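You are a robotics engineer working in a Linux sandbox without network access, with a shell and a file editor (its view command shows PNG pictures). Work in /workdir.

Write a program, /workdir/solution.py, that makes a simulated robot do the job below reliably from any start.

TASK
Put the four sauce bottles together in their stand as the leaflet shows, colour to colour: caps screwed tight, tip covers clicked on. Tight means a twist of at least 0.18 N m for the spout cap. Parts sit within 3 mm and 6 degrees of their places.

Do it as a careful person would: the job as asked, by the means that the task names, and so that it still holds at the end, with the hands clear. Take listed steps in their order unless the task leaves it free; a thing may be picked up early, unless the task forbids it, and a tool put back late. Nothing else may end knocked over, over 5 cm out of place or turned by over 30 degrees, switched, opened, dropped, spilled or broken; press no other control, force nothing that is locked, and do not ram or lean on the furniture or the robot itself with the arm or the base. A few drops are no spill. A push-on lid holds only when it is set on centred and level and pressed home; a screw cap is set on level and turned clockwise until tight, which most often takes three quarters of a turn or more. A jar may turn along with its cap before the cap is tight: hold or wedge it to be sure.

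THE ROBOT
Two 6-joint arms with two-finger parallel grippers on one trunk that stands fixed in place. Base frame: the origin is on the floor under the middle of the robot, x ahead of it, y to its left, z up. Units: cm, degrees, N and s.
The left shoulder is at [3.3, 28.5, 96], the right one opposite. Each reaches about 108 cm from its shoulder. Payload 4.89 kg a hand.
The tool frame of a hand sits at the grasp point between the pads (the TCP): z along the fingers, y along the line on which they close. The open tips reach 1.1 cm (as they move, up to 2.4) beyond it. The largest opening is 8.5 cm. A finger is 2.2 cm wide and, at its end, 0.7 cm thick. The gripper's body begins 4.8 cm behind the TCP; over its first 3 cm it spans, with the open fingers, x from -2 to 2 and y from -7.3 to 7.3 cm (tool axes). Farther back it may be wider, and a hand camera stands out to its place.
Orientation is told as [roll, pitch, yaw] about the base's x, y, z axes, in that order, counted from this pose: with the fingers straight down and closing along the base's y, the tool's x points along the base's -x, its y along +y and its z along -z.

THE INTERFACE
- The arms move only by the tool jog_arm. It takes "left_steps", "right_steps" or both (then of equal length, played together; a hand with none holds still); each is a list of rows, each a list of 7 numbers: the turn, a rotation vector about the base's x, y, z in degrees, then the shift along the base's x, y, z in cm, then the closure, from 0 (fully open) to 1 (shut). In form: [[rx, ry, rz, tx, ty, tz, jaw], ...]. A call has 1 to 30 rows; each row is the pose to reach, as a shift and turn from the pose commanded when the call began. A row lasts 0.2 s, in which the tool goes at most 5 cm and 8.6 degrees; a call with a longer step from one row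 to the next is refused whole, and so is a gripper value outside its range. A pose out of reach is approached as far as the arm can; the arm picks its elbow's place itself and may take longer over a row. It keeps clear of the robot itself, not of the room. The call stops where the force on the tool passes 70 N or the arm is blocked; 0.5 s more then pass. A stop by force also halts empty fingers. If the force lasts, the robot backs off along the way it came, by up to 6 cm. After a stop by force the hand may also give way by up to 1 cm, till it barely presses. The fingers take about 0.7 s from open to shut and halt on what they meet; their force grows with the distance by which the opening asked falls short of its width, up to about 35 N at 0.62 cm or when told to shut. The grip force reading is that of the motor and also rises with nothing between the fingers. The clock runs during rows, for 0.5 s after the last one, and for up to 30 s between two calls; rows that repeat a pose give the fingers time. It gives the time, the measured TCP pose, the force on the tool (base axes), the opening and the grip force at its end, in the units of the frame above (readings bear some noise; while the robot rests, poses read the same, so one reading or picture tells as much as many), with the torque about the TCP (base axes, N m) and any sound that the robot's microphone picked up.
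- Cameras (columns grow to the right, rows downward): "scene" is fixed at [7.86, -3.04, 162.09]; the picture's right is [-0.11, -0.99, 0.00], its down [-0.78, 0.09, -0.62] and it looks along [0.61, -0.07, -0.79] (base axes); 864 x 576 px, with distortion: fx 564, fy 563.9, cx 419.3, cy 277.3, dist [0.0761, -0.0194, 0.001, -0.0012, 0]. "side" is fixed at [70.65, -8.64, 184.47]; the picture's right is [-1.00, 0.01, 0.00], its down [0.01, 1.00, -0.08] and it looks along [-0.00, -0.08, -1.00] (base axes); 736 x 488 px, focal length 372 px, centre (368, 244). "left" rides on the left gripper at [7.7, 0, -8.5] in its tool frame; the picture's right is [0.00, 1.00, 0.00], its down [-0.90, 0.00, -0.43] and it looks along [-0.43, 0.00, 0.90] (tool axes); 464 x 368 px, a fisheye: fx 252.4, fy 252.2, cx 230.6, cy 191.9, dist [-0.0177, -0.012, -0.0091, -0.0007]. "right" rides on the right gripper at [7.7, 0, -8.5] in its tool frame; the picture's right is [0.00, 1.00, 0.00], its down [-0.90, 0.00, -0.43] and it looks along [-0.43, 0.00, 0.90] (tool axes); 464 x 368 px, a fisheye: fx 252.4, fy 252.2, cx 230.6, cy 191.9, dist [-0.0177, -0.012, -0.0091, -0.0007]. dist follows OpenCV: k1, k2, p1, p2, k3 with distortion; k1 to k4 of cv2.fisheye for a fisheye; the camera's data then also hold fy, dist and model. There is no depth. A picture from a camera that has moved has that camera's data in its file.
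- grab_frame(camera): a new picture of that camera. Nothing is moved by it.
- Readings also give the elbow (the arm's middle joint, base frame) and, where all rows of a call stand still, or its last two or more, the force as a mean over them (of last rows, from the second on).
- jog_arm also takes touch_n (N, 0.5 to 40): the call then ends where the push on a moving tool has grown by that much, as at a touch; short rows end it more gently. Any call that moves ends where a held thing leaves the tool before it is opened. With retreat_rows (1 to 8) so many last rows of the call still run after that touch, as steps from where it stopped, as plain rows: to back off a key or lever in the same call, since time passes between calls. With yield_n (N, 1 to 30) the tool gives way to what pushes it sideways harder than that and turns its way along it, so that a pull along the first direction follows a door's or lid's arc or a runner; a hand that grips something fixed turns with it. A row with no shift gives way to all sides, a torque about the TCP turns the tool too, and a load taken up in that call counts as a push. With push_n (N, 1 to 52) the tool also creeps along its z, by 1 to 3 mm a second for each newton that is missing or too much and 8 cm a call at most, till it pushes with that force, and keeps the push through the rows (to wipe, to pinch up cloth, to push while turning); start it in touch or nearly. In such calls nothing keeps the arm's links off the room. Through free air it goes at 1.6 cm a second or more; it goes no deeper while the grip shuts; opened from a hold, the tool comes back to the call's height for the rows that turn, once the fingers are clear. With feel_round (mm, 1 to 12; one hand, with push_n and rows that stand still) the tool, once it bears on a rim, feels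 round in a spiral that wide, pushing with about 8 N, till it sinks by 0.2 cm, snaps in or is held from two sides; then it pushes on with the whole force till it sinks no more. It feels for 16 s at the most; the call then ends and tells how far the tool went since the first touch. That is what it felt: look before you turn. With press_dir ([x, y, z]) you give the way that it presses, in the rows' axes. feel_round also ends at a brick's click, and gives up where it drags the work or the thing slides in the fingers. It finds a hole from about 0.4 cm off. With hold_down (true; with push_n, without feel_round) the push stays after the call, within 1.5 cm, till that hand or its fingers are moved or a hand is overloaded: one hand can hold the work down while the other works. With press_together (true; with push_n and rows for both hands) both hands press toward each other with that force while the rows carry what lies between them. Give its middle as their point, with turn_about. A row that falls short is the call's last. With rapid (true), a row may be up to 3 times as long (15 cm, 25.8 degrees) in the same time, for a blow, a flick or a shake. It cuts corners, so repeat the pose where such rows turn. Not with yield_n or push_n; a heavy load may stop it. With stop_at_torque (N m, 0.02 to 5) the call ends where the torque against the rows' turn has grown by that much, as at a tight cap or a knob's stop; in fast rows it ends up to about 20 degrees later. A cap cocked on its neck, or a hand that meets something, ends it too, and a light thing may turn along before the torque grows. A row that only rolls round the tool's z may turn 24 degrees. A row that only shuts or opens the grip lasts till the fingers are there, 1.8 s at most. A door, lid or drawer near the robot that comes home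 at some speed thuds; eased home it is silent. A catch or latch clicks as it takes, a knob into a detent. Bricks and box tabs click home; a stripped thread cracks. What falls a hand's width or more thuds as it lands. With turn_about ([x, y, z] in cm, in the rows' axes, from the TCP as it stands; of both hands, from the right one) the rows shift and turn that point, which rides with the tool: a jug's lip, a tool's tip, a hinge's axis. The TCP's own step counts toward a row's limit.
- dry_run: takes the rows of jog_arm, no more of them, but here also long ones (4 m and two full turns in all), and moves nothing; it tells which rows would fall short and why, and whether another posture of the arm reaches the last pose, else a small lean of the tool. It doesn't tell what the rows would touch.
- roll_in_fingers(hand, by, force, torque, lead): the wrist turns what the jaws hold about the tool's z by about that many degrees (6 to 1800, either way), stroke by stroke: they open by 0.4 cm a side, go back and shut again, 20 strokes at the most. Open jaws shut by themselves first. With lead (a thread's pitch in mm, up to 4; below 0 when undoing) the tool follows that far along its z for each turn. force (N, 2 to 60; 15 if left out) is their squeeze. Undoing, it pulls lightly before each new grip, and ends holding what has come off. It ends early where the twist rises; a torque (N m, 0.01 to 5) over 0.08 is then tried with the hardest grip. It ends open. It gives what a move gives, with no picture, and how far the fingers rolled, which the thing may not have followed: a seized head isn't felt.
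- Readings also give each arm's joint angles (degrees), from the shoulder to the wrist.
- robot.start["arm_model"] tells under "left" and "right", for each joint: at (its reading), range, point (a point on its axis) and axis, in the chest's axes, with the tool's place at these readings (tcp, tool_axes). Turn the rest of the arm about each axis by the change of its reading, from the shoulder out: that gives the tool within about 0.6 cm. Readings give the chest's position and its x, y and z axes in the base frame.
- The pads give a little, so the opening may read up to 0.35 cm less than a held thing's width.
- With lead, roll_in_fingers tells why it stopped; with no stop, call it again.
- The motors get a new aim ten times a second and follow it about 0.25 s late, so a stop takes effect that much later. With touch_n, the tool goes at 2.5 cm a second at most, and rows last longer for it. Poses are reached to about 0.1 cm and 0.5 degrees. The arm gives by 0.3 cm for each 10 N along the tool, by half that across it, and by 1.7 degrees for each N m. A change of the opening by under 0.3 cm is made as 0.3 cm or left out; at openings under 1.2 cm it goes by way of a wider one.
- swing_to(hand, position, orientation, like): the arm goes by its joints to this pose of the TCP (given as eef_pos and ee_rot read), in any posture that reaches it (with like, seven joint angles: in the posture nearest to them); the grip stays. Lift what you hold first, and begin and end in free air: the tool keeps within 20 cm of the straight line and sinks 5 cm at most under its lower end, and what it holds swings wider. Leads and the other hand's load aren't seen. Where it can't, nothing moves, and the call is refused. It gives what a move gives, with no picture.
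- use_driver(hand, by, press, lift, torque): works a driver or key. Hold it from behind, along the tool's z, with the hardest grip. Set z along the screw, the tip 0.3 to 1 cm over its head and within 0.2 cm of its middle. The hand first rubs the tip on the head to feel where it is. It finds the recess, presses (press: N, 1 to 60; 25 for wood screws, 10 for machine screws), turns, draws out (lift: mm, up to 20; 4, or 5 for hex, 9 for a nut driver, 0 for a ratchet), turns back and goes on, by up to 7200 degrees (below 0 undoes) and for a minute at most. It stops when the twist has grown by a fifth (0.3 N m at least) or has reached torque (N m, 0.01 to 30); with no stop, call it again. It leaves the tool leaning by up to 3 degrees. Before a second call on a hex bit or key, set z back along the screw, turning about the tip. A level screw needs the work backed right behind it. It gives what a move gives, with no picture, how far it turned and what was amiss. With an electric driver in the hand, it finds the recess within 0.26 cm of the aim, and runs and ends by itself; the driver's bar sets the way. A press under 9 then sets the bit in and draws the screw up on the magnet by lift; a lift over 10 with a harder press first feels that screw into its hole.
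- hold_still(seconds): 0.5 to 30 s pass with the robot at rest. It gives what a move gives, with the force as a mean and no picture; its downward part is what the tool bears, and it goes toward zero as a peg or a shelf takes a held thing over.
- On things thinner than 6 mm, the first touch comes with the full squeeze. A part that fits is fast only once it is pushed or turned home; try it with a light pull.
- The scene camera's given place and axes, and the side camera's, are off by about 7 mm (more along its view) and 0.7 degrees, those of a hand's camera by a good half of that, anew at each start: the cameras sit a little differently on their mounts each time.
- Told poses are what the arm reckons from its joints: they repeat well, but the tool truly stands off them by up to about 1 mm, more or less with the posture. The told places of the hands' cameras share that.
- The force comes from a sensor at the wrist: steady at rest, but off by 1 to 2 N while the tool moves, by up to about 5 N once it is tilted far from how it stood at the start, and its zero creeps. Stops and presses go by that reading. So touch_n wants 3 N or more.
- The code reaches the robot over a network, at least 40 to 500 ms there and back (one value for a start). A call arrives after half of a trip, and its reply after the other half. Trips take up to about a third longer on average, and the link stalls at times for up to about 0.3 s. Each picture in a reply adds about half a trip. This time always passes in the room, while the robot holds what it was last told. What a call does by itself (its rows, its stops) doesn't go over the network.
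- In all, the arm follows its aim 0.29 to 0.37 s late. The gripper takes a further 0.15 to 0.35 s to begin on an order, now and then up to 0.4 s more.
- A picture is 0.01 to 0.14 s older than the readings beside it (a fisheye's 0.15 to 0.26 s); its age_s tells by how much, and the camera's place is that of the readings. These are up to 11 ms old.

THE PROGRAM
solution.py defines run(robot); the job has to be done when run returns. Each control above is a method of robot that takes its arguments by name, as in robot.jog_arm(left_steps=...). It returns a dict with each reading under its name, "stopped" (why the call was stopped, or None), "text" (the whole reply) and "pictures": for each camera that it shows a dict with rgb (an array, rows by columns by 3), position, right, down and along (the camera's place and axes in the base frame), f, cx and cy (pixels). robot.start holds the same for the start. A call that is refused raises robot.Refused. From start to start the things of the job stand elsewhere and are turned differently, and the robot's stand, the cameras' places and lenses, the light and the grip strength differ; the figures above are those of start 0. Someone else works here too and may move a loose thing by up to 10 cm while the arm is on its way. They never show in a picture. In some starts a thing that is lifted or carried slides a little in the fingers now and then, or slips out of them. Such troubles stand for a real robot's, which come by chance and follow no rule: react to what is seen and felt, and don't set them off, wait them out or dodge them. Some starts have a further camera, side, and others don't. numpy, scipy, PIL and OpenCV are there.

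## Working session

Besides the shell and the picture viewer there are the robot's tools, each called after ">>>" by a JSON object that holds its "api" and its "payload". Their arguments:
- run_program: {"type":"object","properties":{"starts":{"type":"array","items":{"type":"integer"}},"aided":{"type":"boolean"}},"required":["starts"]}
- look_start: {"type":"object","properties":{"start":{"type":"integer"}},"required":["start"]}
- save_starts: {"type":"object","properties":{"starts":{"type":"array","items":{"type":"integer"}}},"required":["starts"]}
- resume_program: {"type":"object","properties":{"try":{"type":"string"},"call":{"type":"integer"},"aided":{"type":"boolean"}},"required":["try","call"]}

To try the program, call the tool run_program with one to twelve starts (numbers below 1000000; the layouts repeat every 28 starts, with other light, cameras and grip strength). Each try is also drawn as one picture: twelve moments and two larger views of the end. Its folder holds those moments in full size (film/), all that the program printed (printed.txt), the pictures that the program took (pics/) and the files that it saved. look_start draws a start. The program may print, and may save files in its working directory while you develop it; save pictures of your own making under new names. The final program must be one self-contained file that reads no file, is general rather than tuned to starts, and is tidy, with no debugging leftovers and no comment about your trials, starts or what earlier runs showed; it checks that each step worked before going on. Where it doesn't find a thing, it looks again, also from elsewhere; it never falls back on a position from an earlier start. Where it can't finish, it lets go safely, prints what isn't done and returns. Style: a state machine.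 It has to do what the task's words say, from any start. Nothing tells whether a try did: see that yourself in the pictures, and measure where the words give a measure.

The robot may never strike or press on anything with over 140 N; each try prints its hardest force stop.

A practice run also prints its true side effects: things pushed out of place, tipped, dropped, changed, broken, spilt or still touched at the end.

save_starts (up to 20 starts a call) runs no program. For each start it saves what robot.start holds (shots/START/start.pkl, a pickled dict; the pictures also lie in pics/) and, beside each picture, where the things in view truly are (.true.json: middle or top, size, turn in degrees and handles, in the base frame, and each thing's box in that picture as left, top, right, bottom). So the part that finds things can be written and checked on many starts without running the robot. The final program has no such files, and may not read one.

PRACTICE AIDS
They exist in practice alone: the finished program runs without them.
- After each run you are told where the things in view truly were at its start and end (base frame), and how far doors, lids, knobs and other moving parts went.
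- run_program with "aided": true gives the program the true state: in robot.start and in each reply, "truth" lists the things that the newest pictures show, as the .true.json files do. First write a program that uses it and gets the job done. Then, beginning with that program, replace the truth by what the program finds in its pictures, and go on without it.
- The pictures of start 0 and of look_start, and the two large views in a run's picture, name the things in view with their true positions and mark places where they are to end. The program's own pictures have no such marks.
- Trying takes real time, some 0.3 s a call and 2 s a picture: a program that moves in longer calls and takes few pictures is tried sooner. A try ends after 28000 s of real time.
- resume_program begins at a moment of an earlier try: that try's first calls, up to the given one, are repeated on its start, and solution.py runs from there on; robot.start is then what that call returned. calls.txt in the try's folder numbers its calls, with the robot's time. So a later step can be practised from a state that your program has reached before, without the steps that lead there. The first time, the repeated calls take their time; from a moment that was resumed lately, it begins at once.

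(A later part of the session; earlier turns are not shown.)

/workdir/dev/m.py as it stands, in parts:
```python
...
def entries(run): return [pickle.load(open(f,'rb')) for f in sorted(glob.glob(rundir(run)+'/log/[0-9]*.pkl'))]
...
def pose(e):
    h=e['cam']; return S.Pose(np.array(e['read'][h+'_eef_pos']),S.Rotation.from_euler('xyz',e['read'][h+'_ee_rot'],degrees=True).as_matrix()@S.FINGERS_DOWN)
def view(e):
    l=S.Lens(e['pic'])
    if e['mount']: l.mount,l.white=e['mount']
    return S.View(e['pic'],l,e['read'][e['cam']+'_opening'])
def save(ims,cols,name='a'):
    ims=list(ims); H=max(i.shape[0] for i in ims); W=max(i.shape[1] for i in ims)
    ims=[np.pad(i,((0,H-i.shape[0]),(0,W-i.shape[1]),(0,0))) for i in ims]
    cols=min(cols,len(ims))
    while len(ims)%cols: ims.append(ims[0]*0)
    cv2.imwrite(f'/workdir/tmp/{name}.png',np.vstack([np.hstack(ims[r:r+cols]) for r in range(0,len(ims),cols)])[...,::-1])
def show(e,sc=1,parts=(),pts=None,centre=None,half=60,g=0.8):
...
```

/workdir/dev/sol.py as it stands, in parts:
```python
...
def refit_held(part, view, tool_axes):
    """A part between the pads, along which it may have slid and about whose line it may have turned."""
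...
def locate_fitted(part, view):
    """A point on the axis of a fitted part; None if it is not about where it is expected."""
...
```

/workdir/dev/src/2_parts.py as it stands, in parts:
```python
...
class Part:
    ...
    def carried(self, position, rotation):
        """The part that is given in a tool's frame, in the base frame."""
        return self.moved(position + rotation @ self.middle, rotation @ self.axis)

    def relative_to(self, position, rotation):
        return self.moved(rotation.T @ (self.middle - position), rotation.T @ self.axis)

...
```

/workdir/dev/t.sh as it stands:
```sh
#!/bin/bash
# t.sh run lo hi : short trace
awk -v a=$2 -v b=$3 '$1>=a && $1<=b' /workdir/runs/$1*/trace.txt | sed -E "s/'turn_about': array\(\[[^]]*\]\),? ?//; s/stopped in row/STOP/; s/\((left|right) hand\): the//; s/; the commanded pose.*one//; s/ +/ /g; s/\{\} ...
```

```bash
cd /workdir/dev; ./t.sh 042_start61 186 203 250; echo; ./t.sh 042_start65 346 357 250
```

```text
186 let_go r 3 [0. 0. 0. 0. 0. 0. 0.65] -> [68.65, -2.99, 88.85] [0.0, -0.1, 44.1] F [-0.1, -0.1, -0.1] T [0.03, -0.02, 0.01] w 2.97 t 413.0
187 let_go r 4 [ 0. 0. 0. -0. -0. 4.5 0.65] -> [68.65, -2.96, 93.37] [0.0, -0.1, 44.1] F [0.3, -0.6, -1.3] T [0.1, 0.02, -0.01] w 2.97 t 414.8
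188 check_fit r 3 [0. 0. 0. 0. 0. 0. 0.3] -> [68.65, -2.96, 93.37] [0.0, -0.1, 44.1] F [0.2, -0.5, -1.3] T [0.07, 0.01, -0.01] w 5.96 t 416.8
189 check_fit picture right
190 find_part r 20 [ 16.08 0.02 -73.64 28.44 -36.96 -12.02 0.3 ] -> [97.07, -39.9, 81.34] [15.0, -2.0, -30.2] F [0.5, -0.3, 0.4] T [0.06, 0.06, 0.01] w 5.96 t 423.1
191 find_part picture right
192 pick_up r 6 [-15.94 0.72 13.72 -0.11 2.38 -0.69 0.65] -> [97.01, -37.53, 80.68] [-0.2, -7.6, -15.0] F [1.4, -0.8, -0.8] T [0.12, 0.17, 0.01] w 2.97 t 426.4
193 pick_up picture right
194 pick_up r 5 [ 1.2 7.53 14.85 0.46 -0.14 0.02 0.65] -> [97.45, -37.71, 80.67] [0.0, 0.1, -0.5] F [0.7, -0.4, -0.7] T [0.06, 0.09, 0.0] w 2.97 t 429.4
195 pick_up r 4 [-0. -0.1 0.36 0.02 0.04 -4.47 0.65] {'touch_n': 6.0} -> [97.51, -37.61, 76.19] [0.0, 0.1, -0.1] F [0.1, -0.2, -0.3] T [0.05, 0.0, 0.01] w 2.97 t 432.4
196 pick_up r 3 [0. 0. 0. 0. 0. 0. 1.] -> [97.51, -37.61, 76.19] [0.0, 0.1, -0.1] F [-0.4, -0.2, -0.3] T [0.04, -0.07, 0.01] w 1.21 t 434.4
197 pick_up r 4 [ 0. 0. 0. 0. -0. 4.5 1. ] -> [97.47, -37.64, 80.73] [0.0, 0.1, -0.1] F [0.8, -0.9, -1.1] T [0.14, 0.11, -0.01] w 1.21 t 436.2
198 bring r 13 [ 0.04 -0.09 44.96 -22.1 31.43 12.85 1. ] -> [80.94, -14.33, 90.69] [-1.3, -0.5, 34.0] F [0.9, -0.2, -0.6] T [0.03, 0.12, -0.01] w 0.0 STOP 11 force on the tool passed its limit at 70 N (the readings are from after the stop) ['heard: t
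199 recover r 3 [0. 0. 0. 0. 0. 0. 1.] -> [80.98, -14.42, 90.56] [-1.2, -0.4, 33.9] F [0.7, -0.1, 0.5] T [0.02, 0.1, 0.01] w 0.0 ['heard: thud, thud'] t 440.9
200 recover r 3 [0. 0. 0. 0. 0. 0. 0.86] -> [80.98, -14.42, 90.57] [-1.2, -0.4, 33.9] F [0.7, -0.1, 0.2] T [0.02, 0.09, 0.0] w 1.21 t 442.7
201 recover r 4 [ 0. 0. 0. -0.04 0.03 4.5 0.86] -> [80.96, -14.33, 95.12] [-1.2, -0.4, 33.9] F [0.2, -0.7, -1.1] T [0.09, 0.01, 0.0] w 1.21 t 444.5
202 search r 20 [ 0.53 0.7 -21.87 -31.05 -40.79 20.15 0.86] -> [49.92, -55.16, 115.22] [-0.1, 0.1, 11.8] F [0.9, -0.6, -0.7] T [0.1, 0.13, 0.01] w 1.21 t 450.3
203 search r 13 [ 0.11 -0.09 -11.8 -19.92 0.16 -3.22 0.86] -> [29.95, -55.04, 112.0] [-0.2, 0.0, 0.2] F [1.7, -0.6, -0.7] T [0.1, 0.22, 0.0] w 1.21 t 453.9

346 find_part r 20 [ -0.13 0.37 120.42 15.75 -33.6 1.96 0.3 ] -> [80.48, -25.21, 94.87] [-0.1, 0.0, -13.6] F [0.1, 0.9, 0.2] T [-0.13, 0.0, -0.05] w 5.97 t 741.6
347 find_part r 9 [ 0.1 -0.01 13.6 0.71 -4.06 -12.65 0.3 ] -> [81.21, -29.25, 82.25] [-0.2, 0.0, 0.0] F [-0.3, 0.7, 0.6] T [-0.12, -0.06, -0.05] w 5.97 t 744.2
348 find_part picture right
349 pick_up r 10 [ 2.83 22.37 -13.27 -1.24 0.04 -1.77 0.33] -> [79.97, -29.2, 80.49] [0.0, 22.3, -13.1] F [-0.1, 0.2, 0.6] T [-0.05, -0.05, 0.01] w 5.67 t 747.8
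350 pick_up picture right
351 pick_up r 5 [ 0.05 0.19 -0.28 -0.91 0.19 -4.45 0.33] {'touch_n': 6.0} -> [79.07, -29.01, 76.07] [0.0, 22.4, -13.6] F [0.3, 0.5, 0.7] T [-0.08, -0.02, 0.02] w 5.67 t 751.8
352 pick_up r 3 [0. 0. 0. 0. 0. 0. 1.] -> [79.08, -29.01, 76.08] [0.0, 22.4, -13.6] F [0.3, 0.2, 0.7] T [-0.03, -0.01, 0.01] w 4.47 t 753.8
353 pick_up r 4 [ 0. 0. 0. 0.85 -0.21 4.41 1. ] -> [79.95, -29.22, 80.43] [0.0, 22.4, -13.6] F [0.0, 0.1, -0.2] T [-0.04, -0.02, -0.04] w 4.47 t 755.4
354 set_aside r 20 [ -9.18 -77.01 11.46 3.59 8.85 -0.43 1. ] -> [80.05, -29.26, 86.91] [0.0, 22.1, -13.6] F [-0.3, 0.5, -0.1] T [-0.09, -0.05, 0.01] w 2.61 STOP 4 held thing left the tool t 756.6
355 recover r 3 [0. 0. 0. 0. 0. 0. 1.] -> [80.07, -29.25, 86.91] [0.1, 22.1, -13.6] F [-0.3, 0.3, 0.1] T [-0.08, -0.05, -0.01] w 0.0 ['heard: thud'] t 758.0
356 recover r 3 [0. 0. 0. 0. 0. 0. 0.86] -> [80.07, -29.25, 86.91] [0.1, 22.1, -13.6] F [-0.2, 0.3, 0.1] T [-0.08, -0.04, 0.0] w 1.2 t 759.8
357 recover r 4 [ 0. 0. 0. 0.84 -0.21 4.42 0.86] -> [80.88, -29.49, 91.3] [0.1, 22.1, -13.6] F [-0.1, 0.2, 0.3] T [-0.04, -0.05, -0.01] w 1.2 t 761.4
```

```bash
cd /workdir/dev; ./t.sh 042_start58 64 72 220; echo; ./t.sh 042_start58 78 84 220; echo; ./t.sh 042_start58 176 182 220; echo; ./t.sh 042_start58 195 202 220; echo; ./t.sh 042_start56 154 161 220; grep -h "pick_up r 3 \[0. 0. 0. 0. 0. 0. 1.\]" ../runs/042_start5[68]/trace.txt | sed -E 's/.*-> (\[[^]]*\]).* w ([0-9.]+).*/\1 \2/' | tr '\n' ';'
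```

```text
64 pick_up picture right
65 pick_up r 2 [-0.05 0.09 0.17 -0.06 0.05 -0.02 0.36] -> [61.52, 4.69, 90.53] [0.0, -0.1, 29.5] F [0.4, -0.7, 0.0] T [0.1, 0.04, 0.03] w 5.52 t 125.2
66 pick_up r 2 [-0.05 0.09 0.17 -0.03 -0.08 0. 0.36] -> [61.45, 4.55, 90.52] [0.2, 0.4, 30.0] F [0.7, -0.6, -0.7] T [0.08, 0.09, 0.05] w 5.52 t 126.5
67 pick_up r 4 [ 0.03 -0.45 -0.33 0.04 0.06 -4.49 0.36] {'touch_n': 6.0} -> [61.56, 4.58, 86.03] [0.0, 0.0, 29.5] F [0.3, -1.2, -0.7] T [0.17, 0.02, 0.04] w 5.52 t 129.2
68 pick_up r 3 [0. 0. 0. 0. 0. 0. 1.] -> [61.56, 4.58, 86.06] [-0.1, 0.0, 29.5] F [0.3, -1.1, 0.1] T [0.14, 0.01, 0.04] w 3.41 t 131.1
69 pick_up r 4 [ 0. 0. 0. -0. 0. 4.5 1. ] -> [61.55, 4.6, 90.5] [0.0, 0.1, 29.5] F [0.4, -0.7, -1.2] T [0.08, 0.05, 0.01] w 3.41 t 132.6
70 bring r 17 [ 0.06 -0.08 17.5 15.06 2.84 1.83 1. ] -> [65.58, 5.89, 102.28] [0.0, 0.0, 33.4] F [0.3, -0.9, -0.6] T [0.11, 0.01, 0.05] w 0.0 STOP 7 held thing left the tool ['heard: thud'] t 134.6
71 recover r 3 [0. 0. 0. 0. 0. 0. 1.] -> [65.59, 5.89, 102.25] [0.0, -0.1, 33.4] F [0.5, -0.7, -1.4] T [0.1, 0.05, 0.03] w 0.0 t 135.9
72 search r 3 [-0.05 0.09 -3.4 0.01 0.01 -1.05 0.3 ] -> [65.57, 5.88, 101.25] [0.0, 0.0, 30.1] F [1.1, -0.3, -0.9] T [0.03, 0.14, 0.04] w 6.0 t 137.2

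78 pick_up r 7 [-0.07 -0.21 29.87 -0.73 -0.29 -2.49 0.36] -> [61.41, 4.61, 90.53] [0.0, -0.1, 59.9] F [0.2, -1.0, -0.5] T [0.15, 0.03, 0.04] w 5.47 t 148.1
79 pick_up picture right
80 pick_up r 4 [-0.09 0.05 -0.23 -0.03 -0.05 -4.5 0.36] {'touch_n': 6.0} -> [61.36, 4.54, 86.03] [0.0, -0.1, 59.8] F [1.0, -0.5, 0.1] T [0.07, 0.15, 0.04] w 5.47 t 151.1
81 pick_up r 3 [0. 0. 0. 0. 0. 0. 1.] -> [61.36, 4.54, 86.05] [0.0, -0.1, 59.8] F [1.1, -0.6, -0.1] T [0.07, 0.15, 0.04] w 3.36 t 153.5
82 pick_up r 4 [ 0. 0. 0. -0. -0. 4.5 1. ] -> [61.35, 4.55, 90.5] [0.0, -0.1, 59.8] F [0.8, 0.2, -0.8] T [-0.03, 0.11, 0.02] w 3.36 t 155.0
83 bring r 18 [ -0.08 0.06 -12.8 15.26 2.89 1.83 1. ] -> [65.69, 5.81, 102.25] [0.0, -0.1, 56.9] F [0.4, -0.9, -0.2] T [0.11, 0.01, 0.04] w 0.0 STOP 7 held thing left the tool ['heard: thud'] t 157.1
84 recover r 3 [0. 0. 0. 0. 0. 0. 1.] -> [65.69, 5.81, 102.25] [0.0, -0.1, 56.9] F [-0.1, -0.8, -0.6] T [0.09, -0.04, 0.03] w 0.0 t 158.4

176 pick_up r 17 [-0.25 0.29 74.67 0.66 0.39 -1.21 0.81] -> [44.97, 23.48, 80.46] [0.2, 0.0, 134.8] F [-0.5, -0.5, 0.3] T [0.07, -0.08, 0.06] w 1.61 t 344.1
177 pick_up picture right
178 pick_up r 5 [ 0.14 -0.14 -0.13 0.04 0.02 -4.53 0.81] {'touch_n': 6.0} -> [45.0, 23.53, 75.98] [0.2, 0.0, 134.8] F [0.6, -0.8, -0.6] T [0.11, 0.05, 0.03] w 1.61 t 347.0
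179 pick_up r 3 [0. 0. 0. 0. 0. 0. 1.] -> [45.0, 23.53, 76.01] [0.3, 0.0, 134.8] F [0.8, -0.7, 0.0] T [0.11, 0.1, 0.04] w 0.77 t 348.8
180 pick_up r 4 [0. 0. 0. 0.01 0.01 4.5 1. ] -> [45.08, 23.52, 80.43] [0.2, 0.0, 134.8] F [0.9, -0.7, -1.4] T [0.11, 0.12, 0.02] w 0.0 STOP 4 held thing left the tool t 350.2
181 recover r 3 [0. 0. 0. 0. 0. 0. 1.] -> [45.08, 23.52, 80.41] [0.2, 0.0, 134.8] F [0.8, -0.6, -1.4] T [0.09, 0.1, 0.02] w 0.0 t 351.6
182 recover r 3 [0. 0. 0. 0. 0. 0. 0.86] -> [45.08, 23.52, 80.41] [0.2, 0.0, 134.8] F [0.8, -0.9, -1.0] T [0.14, 0.11, 0.03] w 1.2 t 353.5

195 find_part picture right
196 pick_up r 17 [-0.31 -0.15 74.77 -2.04 -2.04 -1.15 0.81] -> [50.14, 22.26, 80.48] [0.0, -0.1, 134.7] F [0.4, -0.3, 0.3] T [0.02, 0.05, 0.07] w 1.61 t 396.2
197 pick_up picture right
198 pick_up r 5 [-0.07 -0.07 -0.03 -0.03 -0.03 -4.55 0.81] {'touch_n': 6.0} -> [50.09, 22.26, 75.94] [0.0, -0.1, 134.7] F [0.4, 0.3, -0.6] T [-0.06, 0.03, 0.06] w 1.61 t 399.2
199 pick_up r 3 [0. 0. 0. 0. 0. 0. 1.] -> [50.09, 22.26, 75.94] [-0.1, -0.1, 134.7] F [0.2, 0.3, -0.2] T [-0.05, 0.03, 0.06] w 0.77 t 400.9
200 pick_up r 4 [ 0. 0. 0. -0. -0.01 4.5 1. ] -> [50.05, 22.22, 80.38] [0.0, -0.1, 134.7] F [0.2, -0.5, -1.0] T [0.04, 0.01, 0.02] w 0.0 STOP 4 held thing left the tool ['heard: thud'] t 402.6
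201 recover r 3 [0. 0. 0. 0. 0. 0. 1.] -> [50.06, 22.22, 80.36] [0.0, -0.1, 134.7] F [0.1, -0.6, -0.8] T [0.06, 0.01, 0.02] w 0.0 t 403.9
202 recover r 3 [0. 0. 0. 0. 0. 0. 0.86] -> [50.06, 22.22, 80.37] [0.0, -0.1, 134.7] F [0.3, -0.7, -0.8] T [0.07, 0.03, 0.01] w 1.2 t 405.6

154 pick_up r 17 [ -0.01 -0.11 -75.41 0.27 0.86 -1.17 0.81] -> [45.03, 3.23, 80.48] [0.1, 0.0, -45.7] F [-0.1, 0.3, 0.4] T [-0.04, -0.02, 0.03] w 1.57 t 301.6
155 pick_up picture right
156 pick_up r 5 [-0.07 0.07 0.39 0.01 -0. -4.55 0.81] {'touch_n': 6.0} -> [45.01, 3.2, 75.86] [0.0, 0.1, -45.2] F [-0.1, 0.0, -0.1] T [0.0, -0.02, 0.02] w 1.57 t 304.7
157 pick_up r 3 [0. 0. 0. 0. 0. 0. 1.] -> [45.01, 3.2, 75.86] [0.0, 0.1, -45.2] F [0.1, 0.0, -0.1] T [-0.01, 0.0, 0.03] w 0.77 t 306.4
158 pick_up r 4 [ 0. 0. 0. 0. -0. 4.5 1. ] -> [45.02, 3.22, 80.38] [0.0, 0.1, -45.2] F [-0.4, 0.2, -0.9] T [-0.05, -0.04, 0.0] w 0.77 t 308.0
159 bring r 19 [ -0. -0.11 89.97 29.88 -13.76 12.15 1. ] -> [53.3, 1.5, 91.34] [0.0, 0.5, -22.0] F [-0.4, -0.2, -0.2] T [0.01, -0.05, 0.01] w 0.0 STOP 8 held thing left the tool ['heard: thud'] t 310.3
160 recover r 3 [0. 0. 0. 0. 0. 0. 1.] -> [53.31, 1.49, 91.33] [0.0, 0.3, -22.2] F [-0.4, 0.0, -0.2] T [-0.01, -0.05, 0.01] w 0.0 t 311.7
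161 recover r 3 [0. 0. 0. 0. 0. 0. 0.86] -> [53.31, 1.49, 91.33] [0.0, 0.3, -22.2] F [-0.9, 0.1, -0.2] T [-0.02, -0.11, 0.0] w 1.19 t 313.4
[46.88, 17.73, 86.68] 3.33;[64.78, 8.76, 86.05] 3.29;[53.44, -15.2, 86.05] 3.33;[51.17, -5.84, 86.04] 3.29;[36.59, 14.68, 75.96] 0.77;[37.92, 9.52, 75.89] 0.77;[45.7, 10.96, 76.02] 0.77;[45.01, 3.2, 75.86] 0.77;[53.92, 31.79, 86.62] 3.41;[33.98, 19.3, 86.1] 3.36;[61.56, 4.58, 86.06] 3.41;[61.36, 4.54, 86.05] 3.36;[61.22, 4.59, 86.03] 3.36;[49.39, 14.55, 75.95] 0.77;[43.74, 28.6, 75.99] 0.77;[45.0, 23.53, 76.01] 0.77;[50.09, 22.26, 75.94] 0.77;[41.72, 22.24, 75.93] 0.77;
```

```bash
cd /workdir/dev; grep picture ../runs/042_start56/trace.txt | awk '$1>150{printf $1" "}'; echo; grep picture ../runs/042_start58/trace.txt | awk '$1>170{printf $1" "}'; echo; grep -h "held thing" ../runs/03[5-7]*/trace.txt ../runs/028*/trace.txt | grep -v push_seal | cut -c1-200
```

```text
151 153 155 164 166 168 175 179 184 189 194 199 204 
173 175 177 188 190 195 197 208 210 215 219 221 226 237 243 248 253 
102 set_aside r 12 [ 2.97 11.52 -6.86  4.91  5.03 -8.03  1.  ] {} -> [78.92, -29.52, 79.46] [-0.8, 52.3, -60.5] F [-0.5, -1.2, -2.1] T [0.25, 0.12, -0.14] w 3.08 stopped in row 12 (right hand): the he
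245 set_aside r 12 [-0.1  -0.1   0.07 -4.76 13.53  0.68  1.  ] {} -> [88.35, -30.73, 80.86] [-0.2, -15.1, 0.0] F [0.1, -0.8, -0.7] T [0.09, -0.01, 0.03] w 0.0 stopped in row 12 (right hand): the held 
```

```bash
cd /workdir/dev; awk '$1>=647 && $1<=1090 && /picture/{printf $1":"substr($2,1,3)" "}' ../runs/042_start64/trace.txt; echo; cat > ../tmp/d1.py <<'F'
import sys; sys.path.insert(0,'/workdir/dev')
from m import *
run=sys.argv[1]; ims=[]
for e in entries(run):
    if e['state']=='bring' and e['kind']=='cover' and e['held']:
        v=view(e); P=pose(e); p=e['held'].carried(*P); q=S.refit_held(p,v,P.rotation)
        cap=e['room'].fitted['cap',e['sauce']]; c=S.locate_fitted(cap,v)
        print(e['tag'],'lean %.0f'%P.lean,'held',e['held'].middle,e['held'].axis,'->',None if q is None else (q.relative_to(*P).middle,q.relative_to(*P).axis),'cap',None if c is None else (c-cap.middle)[:2])
        if len(ims)<12: ims.append(show(e,2.5,[q or p],centre=p.middle,half=50))
save(ims,6)
F
OMP_NUM_THREADS=1 python ../tmp/d1.py 042_start64 | sed 's/array//g; s/  */ /g'
```

```text
653:fin 655:pic 668:fin 670:pic 683:fin 685:pic 700:fin 702:pic 716:fin 719:pic 731:fin 734:pic 747:fin 749:pic 757:bri 768:fin 771:pic 785:fin 787:pic 800:fin 804:pic 811:bri 813:bri 815:bri 817:bri 819:bri 833:che 835:fin 838:pic 849:bri 857:fin 859:pic 872:fin 875:pic 882:bri 884:bri 901:che 903:fin 905:pic 914:bri 916:bri 919:bri 922:bri 924:bri 926:bri 928:bri 982:fin 984:pic 996:fin 999:pic 1007:bri 1009:bri 1011:bri 1013:bri 1015:bri 1040:che 1042:fin 1044:pic 1052:bri 1054:bri 1056:bri 1058:bri 1060:bri 1086:che 
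757 bring brown cover lean 45 held [ 0.73 -0. 2.07] [ 0.71 0. -0.71] -> None cap [-0.01 -0.03]
849 bring yellow cover lean 53 held [ 0.81 -0. 1.96] [ 0.79 0. -0.61] -> (([ 1.9 , -0. , 1.37]), ([ 1. , -0. , -0.05])) cap [0.37 0.49]
```

View /workdir/tmp/a.png

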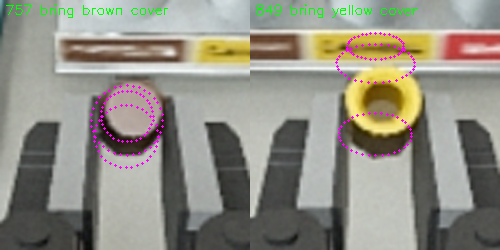

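```bash
cd /workdir/dev; ls; wc -l src/*; cat src/1_*; cat src/2_*
```

```text
__pycache__
ba.py
build.sh
crop.py
ev.py
harness.py
kin.py
lay.py
learnhand.py
m.py
mont.py
p.sh
probe.py
sol.py
src
sub.py
t.sh
use.sh
vis.py
z.py
   222 src/1_base.py
   244 src/2_parts.py
   184 src/3_vision.py
   221 src/4_survey.py
   268 src/5_fits.py
   290 src/6_arm.py
   275 src/7_plan.py
   499 src/8_job.py
  2203 total
"""Put four sauce bottles together in their stand, colour to colour.

The program is a state machine (class Job). It surveys the table with the hand cameras and then
works through the leaflet: bottles, neck seals, drip valves, spout caps, tightening, tip covers.
Each part is looked at right before it is taken, again in the hand, and once more in its place.

Units are cm, degrees, N and N m. Places are in the robot's base frame unless told otherwise.
"""
from collections import Counter, namedtuple
from contextlib import suppress
from functools import lru_cache
from itertools import combinations, cycle, permutations, product
from math import acos, asin, atan2, cos, degrees, hypot, radians, sin, sqrt

import cv2
import numpy as np
from scipy.ndimage import map_coordinates
from scipy.optimize import least_squares, linear_sum_assignment
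from scipy.spatial.transform import Rotation

HANDS = ("right", "left")
UP = np.array([0.0, 0.0, 1.0])
FLAT = np.array([1.0, 1.0, 0.0])


class Setback(Exception):
    """A step did not work; it may be tried again after a fresh look."""


# ---------------------------------------------------------------------------------- geometry

def norm(v):
    return np.linalg.norm(v, axis=-1)


def unit(v):
    v = np.asarray(v, float)
    return v / (norm(v)[..., None] + 1e-12)


def heading(azimuth):
    return np.array([cos(radians(azimuth)), sin(radians(azimuth)), 0.0])


def azimuth_of(v):
    return degrees(atan2(v[1], v[0]))


def angle_between(a, b):
    return degrees(acos(np.clip(unit(a) @ unit(b), -1, 1)))


def turn(vector):
    """The rotation matrix of a rotation vector in degrees."""
    return cv2.Rodrigues(np.radians(np.asarray(vector, float)))[0]


def turn_vector(matrix):
    return Rotation.from_matrix(matrix).as_rotvec(degrees=True)


def swing(a, b):
    """The shortest rotation vector that takes direction a to direction b."""
    return unit(np.cross(a, b)) * angle_between(a, b)


def across(axis):
    """Two unit vectors at right angles to an axis and to each other."""
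    first = unit(np.cross(axis, UP if abs(axis[2]) < 0.9 else [1.0, 0.0, 0.0]))
    return first, np.cross(axis, first)


def at_height(point, z):
    return np.array([point[0], point[1], z], float)


def grid(*ranges):
    """All points of a lattice, one per row."""
    return np.stack(np.meshgrid(*ranges, indexing="ij"), -1).reshape(-1, len(ranges))


def span(half, step):
    return np.arange(-round(half / step), round(half / step) + 1) * step


def box_distance(offset, half):
    """The signed distance to a box, of points given from its middle along its axes."""
    excess = np.abs(offset) - half
    return norm(np.maximum(excess, 0)) + np.minimum(excess.max(-1), 0)


class Frame:
    """An origin with two level axes, u and v."""

    def __init__(self, origin, yaw):
        self.origin, self.yaw = np.asarray(origin, float), yaw
        self.u, self.v = heading(yaw), heading(yaw + 90)
        self.axes = np.array([self.u, self.v, UP])

    def point(self, local):
        return self.origin + np.asarray(local, float) @ self.axes

    def local(self, points):
        return (points - self.origin) @ self.axes.T


# --------------------------------------------------------------------------------- the robot

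FINGERS_DOWN = np.diag([-1.0, 1.0, -1.0])
FULL_OPENING = 8.53
PAD_HALF_WIDTH = 1.1
ARM_BASE = {"right": np.array([6.0, -42.0, 96.0]), "left": np.array([6.0, 42.0, 96.0])}
UPPER_ARM, FOREARM, WRIST_SIDE, WRIST_STEP, WRIST_TO_TCP = 42.5, 39.2, 13.4, 10.0, 24.2
JOINT_RANGE = np.array([[-165, 165], [-90, 107], [14, 159], [-61, 268], [20, 160], [-171, 171]])
CAMERA_PLACE = np.array([7.7, 0.0, -8.5])
CAMERA_AXES = Rotation.from_matrix(np.array([[0, 1, 0], [-0.902, 0, -0.4316], [-0.4316, 0, 0.902]]).T).as_matrix()

Posture = namedtuple("Posture", "joints balls")


class Pose(namedtuple("Pose", "position rotation")):
    def shifted(self, offset):
        return Pose(self.position + offset, self.rotation)

    def turned(self, vector, about):
        return Pose(about + turn(vector) @ (self.position - about), turn(vector) @ self.rotation)

    def gap(self, other):
        """The distance and the angle to another pose."""
        return norm(other.position - self.position), norm(turn_vector(other.rotation @ self.rotation.T))

    @property
    def lean(self):
        return angle_between(self.rotation[:, 2], -UP)

    @property
    def eye(self):
        return self.position + self.rotation @ CAMERA_PLACE


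def aim(yaw, lean=0.0, toward=0.0):
    """A tool orientation: fingers down and turned by yaw, then leant toward an azimuth."""
    return turn(np.cross(heading(toward), UP) * lean) @ turn(UP * yaw) @ FINGERS_DOWN


def plumb(rotation):
    """The nearest tool orientation with the fingers straight down."""
    return turn(swing(rotation[:, 2], -UP)) @ rotation


def reach_of_tips(opening):
    """How far the finger tips stand beyond the TCP at an opening."""
    return sqrt(5.75 ** 2 - (opening / 2 - 0.55) ** 2) - 3.3


def posture(hand, position, rotation):
    """The joint angles of a pose and balls that fill the arm; None if it is out of reach."""
    side = 1 if hand == "right" else -1
    base, forward = ARM_BASE[hand], rotation[:, 2]
    wrist = position - WRIST_TO_TCP * forward - base
    radius = hypot(wrist[0], wrist[1])
    if radius < 25:
        return None
    pan = atan2(wrist[1], wrist[0]) - side * asin(WRIST_SIDE / radius)
    out, lateral = np.array([cos(pan), sin(pan), 0]), np.array([-sin(pan), cos(pan), 0])
    pitch = atan2(-(forward @ out), -forward[2])
    step = cos(pitch) * out - sin(pitch) * UP
    inner = wrist - WRIST_STEP * step
    ahead, above = inner @ out, inner[2]
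    bend = (ahead ** 2 + above ** 2 - UPPER_ARM ** 2 - FOREARM ** 2) / (2 * UPPER_ARM * FOREARM)
    if abs(bend) > 1:
        return None
    elbow = acos(bend)
    lift = atan2(ahead, above) - atan2(FOREARM * sin(elbow), UPPER_ARM + FOREARM * cos(elbow))
    joints = np.degrees([side * pan, lift, elbow, lift + elbow - pitch, acos(side * forward @ lateral),
                         atan2(side * step @ rotation[:, 1], -step @ rotation[:, 0])])
    if (joints < JOINT_RANGE[:, 0]).any() or (joints > JOINT_RANGE[:, 1]).any():
        return None
    end = ahead * out + above * UP
    knee = UPPER_ARM * (sin(lift) * out + cos(lift) * UP)
    centres = [wrist - 5 * step, inner, inner - 3 * step, (inner + end) / 2, end - 3 * side * lateral,
               end, end + (knee - end) / 6, end + (knee - end) / 3]
    return Posture(joints, np.c_[base + np.array(centres), np.full(len(centres), 4.8)])


def pose_of(hand, joints):
    """The pose that joint angles give."""
    side = 1 if hand == "right" else -1
    lift, elbow, fold, tilt, roll = np.radians(joints[1:])
    out, lateral, pitch = heading(side * joints[0]), heading(side * joints[0] + 90), lift + elbow - fold
    step = cos(pitch) * out - sin(pitch) * UP
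    forward = side * cos(tilt) * lateral - sin(tilt) * (sin(pitch) * out + cos(pitch) * UP)
    x_axis = -cos(roll) * step - side * sin(roll) * np.cross(forward, step)
    wrist = sum(length * (sin(angle) * out + cos(angle) * UP) for length, angle in ((UPPER_ARM, lift),
                                                                                  (FOREARM, lift + elbow)))
    wrist += ARM_BASE[hand] + side * WRIST_SIDE * lateral + WRIST_STEP * step
    return Pose(wrist + WRIST_TO_TCP * forward, np.array([x_axis, np.cross(forward, x_axis), forward]).T)


@lru_cache(maxsize=64)
def hand_balls(opening):
    """Balls (x, y, z, radius) in the tool frame that outline the hand at an opening."""
    inner, tip = opening / 2, reach_of_tips(opening)
    finger = [(x, inner + y, tip - back, 0.0) for x in (-PAD_HALF_WIDTH, 0, PAD_HALF_WIDTH)
              for y, back in ((0, 0), (0.7, 0), (0, 1.2), (1.3, 0.65), (0, 2.4), (1.3, 1.8), (1.3, 3))]
    for x in (-0.8, 0.8):
        finger += [(x, inner + 1.0, tip - 4.9, 1.0), (x, (inner + 2.3) / 2, tip / 2 - 6.5, 1.1)]
        for share in (0, 0.33, 0.67, 1):
            finger.append((x * 0.8, (1 - share) * (inner + 2.45) + share * 6.3,
                           (1 - share) * (tip - 5.1) - share * 8.4, 0.8))
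    finger += [(0, 1.2, -6.5, 1.8), (0, 3.2, -8.7, 1.8)]
    body = [(0, 0, z, 4.1) for z in (-13, -16, -19, -22, -25, -27)]
    body += [(0, 0, -9, 2.2), (2.6, 0, -11.3, 1.3), (5.2, 0, -11.5, 1.0), (8.1, 0, -10, 1.9),
             (-4.3, 0.7, -9.7, 1.8), (-4.3, -0.7, -9.7, 1.8), (-4.2, 0, -11.3, 2.0)]
    return np.array(finger + [(x, -y, z, r) for x, y, z, r in finger] + body)


def placed(balls, position, rotation):
    """Balls of the tool frame in the base frame."""
    return np.c_[position + balls[:, :3] @ rotation.T, balls[:, 3]]


# --------------------------------------------------------------------------------- the parts

class Shape:
    """A solid of revolution, given by its outline as (radius, height) corners."""

    STEP, BORDER = 0.04, 1.0

    def __init__(self, outline):
        self.outline = np.array(outline, float)
        self.radius, self.height = self.outline.max(0)
        self.size = hypot(self.radius, self.height / 2)
        radii = np.arange(0, self.radius + self.BORDER, self.STEP)
        heights = np.arange(-self.BORDER, self.height + self.BORDER, self.STEP)
        closed = self.outline
        if closed[0, 0] == 0:
            closed = np.vstack([closed[1:-1], closed[-2:0:-1] * [-1, 1]])
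        closed = closed.astype(np.float32)
        self.field = np.array([[-cv2.pointPolygonTest(closed, (r, h), True) for h in heights] for r in radii])
        self.limit = np.array([[0, -self.BORDER], [radii[-1], heights[-1]]])

    def distance(self, radius, height):
        """The signed distance to the surface."""
        r, h = np.minimum(radius, self.limit[1, 0]), np.clip(height, *self.limit[:, 1])
        inside = map_coordinates(self.field, [r / self.STEP, (h + self.BORDER) / self.STEP], order=1, mode="nearest")
        return inside + np.hypot(radius - r, height - h)


BOTTLE_RADIUS, BOTTLE_HEIGHT, SHOULDER, NECK_RADIUS, MOUTH_RADIUS = 2.5, 13.0, 11.2, 1.7, 1.45
LABEL_BAND = (5.7, 9.7)
SEAL_RADIUS, SEAL_CORD = 2.05, 0.25
SHAPES = {
    "bottle": Shape([(0, 0), (BOTTLE_RADIUS, 0), (BOTTLE_RADIUS, SHOULDER), (NECK_RADIUS, SHOULDER),
                     (NECK_RADIUS, BOTTLE_HEIGHT), (0, BOTTLE_HEIGHT)]),
    "seal": Shape([(SEAL_RADIUS + SEAL_CORD * cos(a), SEAL_CORD + SEAL_CORD * sin(a))
                   for a in np.radians(np.arange(0, 360, 45))]),
    "valve": Shape([(0, 0), (1.42, 0), (1.42, 0.6), (1.75, 0.6), (1.75, 0.85), (0.6, 0.85), (0.6, 1.7),
                    (0.33, 1.95), (0, 1.95)]),
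    "cap": Shape([(0, 0), (2.21, 0), (2.21, 2.2), (1.6, 2.74), (1.22, 2.74), (0.57, 4.6), (0.33, 4.6), (0.33, 5.4),
                  (0, 5.5)]),
    "cover": Shape([(0, 0), (0.66, 0), (0.66, 1.48), (0.47, 1.8), (0, 1.8)]),
}
SHAPES["head"] = Shape([(0, 0), (SEAL_RADIUS + 0.1, 0), (SEAL_RADIUS + SEAL_CORD, SEAL_CORD),
                        *(SHAPES["cap"].outline[1:] + [0, 2 * SEAL_CORD])])  # a cap with the seal under it
SAUCES = ("brown", "yellow", "red", "green")
SEATS = {"bottle": 0.0, "seal": 11.2, "valve": 12.35, "cap": 11.7, "cover": 16.3}  # bases over the cup's floor

TABLE_TOP, TABLE_DEPTH = 72.0, 76.0
TRAY_FLOOR, TRAY_RIM, RIB_TOP, RIB_HALF = 72.6, 73.5, 73.4, (1.4, 2.8)
RIM_INSET, RIM_HALF_WIDTH = 0.35, 0.5
STAND_HALF, CUP_FLOOR, CUP_RIM, CUP_RADII = np.array([14.4, 5.0, 2.4]), 73.0, 76.8, (2.65, 2.9)
CUPS = np.array([[u, 0.7, 0.0] for u in (-10.65, -3.55, 3.55, 10.65)])
STAND_LABELS = np.array([[u, -4.16, 2.2] for u in (-10.59, -3.53, 3.53, 10.59)])
LABEL_HALF, LABEL_LEAN = (3.28, 1.0), 18.0
LEAFLET_WIDTH, LEAFLET_LENGTH, LEAFLET_LEAN, LEAFLET_FOOT = 42.0, 30.0, 25.0, 20.0


def colour_of(kind, sauce):
    return {"seal": "black", "valve": "blue"}.get(kind, sauce)


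class Part:
    """A part with its middle and its axis, which points up once the part is in its place."""

    def __init__(self, kind, colour, middle, axis=UP):
        self.kind, self.colour, self.shape = kind, colour, SHAPES[kind]
        self.middle, self.axis = np.array(middle, float), unit(axis)

    def __str__(self):
        return f"{self.colour} {self.kind}"

    def moved(self, middle, axis=None):
        return Part(self.kind, self.colour, middle, self.axis if axis is None else axis)

    def carried(self, position, rotation):
        """The part that is given in a tool's frame, in the base frame."""
        return self.moved(position + rotation @ self.middle, rotation @ self.axis)

    def relative_to(self, position, rotation):
        return self.moved(rotation.T @ (self.middle - position), rotation.T @ self.axis)

    def point(self, height):
        """The point on the axis at a height over the part's own base."""
        return self.middle + self.axis * (height - self.shape.height / 2)

    @property
    def top(self):
        return self.point(self.shape.height)

    @property
    def tilt(self):
        return angle_between(self.axis, UP)

    @property
    def lowest(self):
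        radii, heights = self.shape.outline.T
        slope = sqrt(max(0.0, 1 - self.axis[2] ** 2))
        return self.point(0)[2] + (heights * self.axis[2] - radii * slope).min()

    def resting_on(self, floor):
        return self.moved(self.middle + UP * (floor - self.lowest))

    def distance(self, points):
        offset = points - self.point(0)
        height = offset @ self.axis
        return self.shape.distance(np.sqrt(np.maximum((offset ** 2).sum(-1) - height ** 2, 0)), height)

    def miss(self, origin, rays):
        """By how much each ray passes the part's coloured surface; below zero where it meets it."""
        if self.kind == "bottle":
            return self.miss_label(origin, rays)
        along = (rays @ (self.middle - origin))[:, None]
        for count, half in ((21, self.shape.size), (9, self.shape.size / 10)):
            along = along + np.linspace(-half, half, count)
            distance = self.distance(origin + along[..., None] * rays[:, None])
            along = np.take_along_axis(along, distance.argmin(1)[:, None], 1)
        return distance.min(1)

    def miss_label(self, origin, rays):
        offset, rise = origin - self.point(np.mean(LABEL_BAND)), rays @ self.axis
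        sideways = rays - rise[:, None] * self.axis
        slope = norm(sideways) + 1e-9
        nearest = -(sideways @ offset) / slope ** 2
        radius = norm(offset - (offset @ self.axis) * self.axis + nearest[:, None] * sideways)
        entry = nearest - np.sqrt(np.maximum(BOTTLE_RADIUS ** 2 - radius ** 2, 0.05)) / slope
        beyond = (np.abs(offset @ self.axis + entry * rise) - np.ptp(LABEL_BAND) / 2) * slope
        return np.maximum(radius - BOTTLE_RADIUS + 0.07, beyond)

    def circles(self, rings, count):
        """Points on circles round the axis, each circle given as (radius, height)."""
        first, second = across(self.axis)
        angles = np.linspace(0, 2 * np.pi, count, endpoint=False)[:, None]
        return np.array([self.point(h) + r * (first * np.cos(angles) + second * np.sin(angles)) for r, h in rings])

    def balls(self):
        """Points on the outline, as balls without a radius."""
        rings = [(r, h) for r, h in self.shape.outline if r > 0]
        if self.kind == "bottle":
            rings += [(self.shape.radius, h) for h in (2.5, 5, 7.5)]
        return np.pad(self.circles(rings, 8).reshape(-1, 3), ((0, 0), (0, 1)))


class Room:
    """What is known of the table and of the things on it."""

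    def __init__(self):
        self.table = None
        self.table_width = None
        self.stand = None
        self.order = None
        self.leaflet = None
        self.trays = []
        self.ribs = []
        self.loose = []
        self.fitted = {}
        self.failed_grasps = []

    @property
    def parts(self):
        return self.loose + list(self.fitted.values())

    def cup(self, colour):
        return at_height(self.stand.point(CUPS[self.order.index(colour)]), CUP_FLOOR)

    def seat(self, kind, sauce):
        """A part as it sits once it is fitted."""
        bottle = self.fitted.get(("bottle", sauce))
        foot = at_height(bottle.middle, CUP_FLOOR) if bottle else self.cup(sauce)
        return Part(kind, colour_of(kind, sauce), foot + UP * (SEATS[kind] + SHAPES[kind].height / 2))

    def stack(self, sauce):
        return [part for (_, name), part in self.fitted.items() if name == sauce]

    def move_stand(self, stand):
        """Take over a new place of the stand; what stands in it has gone along if it has really moved."""
        if self.stand and norm(stand.point(CUPS) - self.stand.point(CUPS)).max() > 0.25:
            for part in self.fitted.values():
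                part.middle = stand.point(self.stand.local(part.middle))
        self.stand = stand

    def move_stack(self, sauce, point):
        for part in self.stack(sauce):
            part.middle = at_height(point, part.middle[2])

    def floor_under(self, points):
        on_tray = sum((np.abs(frame.local(points)[..., :2]) < half).all(-1) for frame, half in self.trays)
        return TABLE_TOP + (TRAY_FLOOR - TABLE_TOP) * (on_tray > 0)

    def inside_table(self, points):
        """How far points lie inside the table's outline."""
        half = np.array([self.table_width, TABLE_DEPTH]) / 2
        return -box_distance(self.table.local(points)[..., :2] - half, half)

    def to_walls(self, points):
        local = self.table.local(points)
        return np.minimum(self.table_width - local[..., 0], TABLE_DEPTH - local[..., 1])

    def to_leaflet(self, points):
        u, v, z = np.moveaxis(self.leaflet.local(points), -1, 0)
        lean = radians(LEAFLET_LEAN)
        excess = np.stack([np.abs(u) - LEAFLET_WIDTH / 2, np.maximum(z * sin(lean) - v * cos(lean), v - LEAFLET_FOOT),
                           z - LEAFLET_LENGTH * cos(lean)], -1)
        return norm(np.maximum(excess, 0)) + np.minimum(excess.max(-1), 0)

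    def to_stand(self, points):
        local = self.stand.local(points)
        return np.minimum(box_distance(local - [0, 0, 1.6], [*STAND_HALF[:2], 1.6]),
                          box_distance(local - [0, CUPS[0, 1], STAND_HALF[2]], [13.6, CUP_RADII[1], STAND_HALF[2]]))

    def to_ground(self, points):
        """The distance to the table top, the trays and their ribs."""
        height = points[..., 2]
        nearest = height - TABLE_TOP
        for frame, half in self.trays:
            outside = box_distance(frame.local(points)[..., :2], half)
            for beside, top in ((outside, TRAY_FLOOR), (np.abs(outside + RIM_INSET) - RIM_HALF_WIDTH, TRAY_RIM)):
                over = height - top
                nearest = np.minimum(nearest, np.hypot(np.maximum(beside, 0), np.maximum(over, 0))
                                     + np.minimum(np.maximum(beside, over), 0))
        for frame in self.ribs:
            nearest = np.minimum(nearest, box_distance(frame.local(points), [*RIB_HALF, RIB_TOP - TABLE_TOP - 0.1]))
        return nearest

    def to_steps(self, points):
        """The level distance to the table's edge, the trays' rims and the ribs."""
        nearest = [self.inside_table(points)]
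        nearest += [np.abs(box_distance(frame.local(points)[..., :2], half) + RIM_INSET) - RIM_HALF_WIDTH
                    for frame, half in self.trays]
        nearest += [box_distance(frame.local(points)[..., :2], RIB_HALF) for frame in self.ribs]
        return np.min(nearest, 0)

    def to_things(self, points, skip=()):
        """The distance to walls, leaflet, stand and parts, less a margin for what is known only roughly."""
        nearest = np.minimum(np.minimum(self.to_walls(points), self.to_leaflet(points)) - 0.4, self.to_stand(points))
        for part in self.parts:
            near = norm(points - part.middle) < part.shape.size + 8
            if part not in skip and near.any():
                nearest[near] = np.minimum(nearest[near], part.distance(points[near]))
        return nearest

    def hides(self, eye, point, skip=()):
        """Whether the leaflet, the stand or a bottle with its parts is in the line of sight to a point."""
        small = [part for part in self.loose if part.kind != "bottle"]
        line = np.linspace(eye, point + unit(eye - point), 80)
        return bool((np.minimum(self.to_things(line, [*skip, *small]), 9)[self.to_walls(line) > 1] < 0.3).any())
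```

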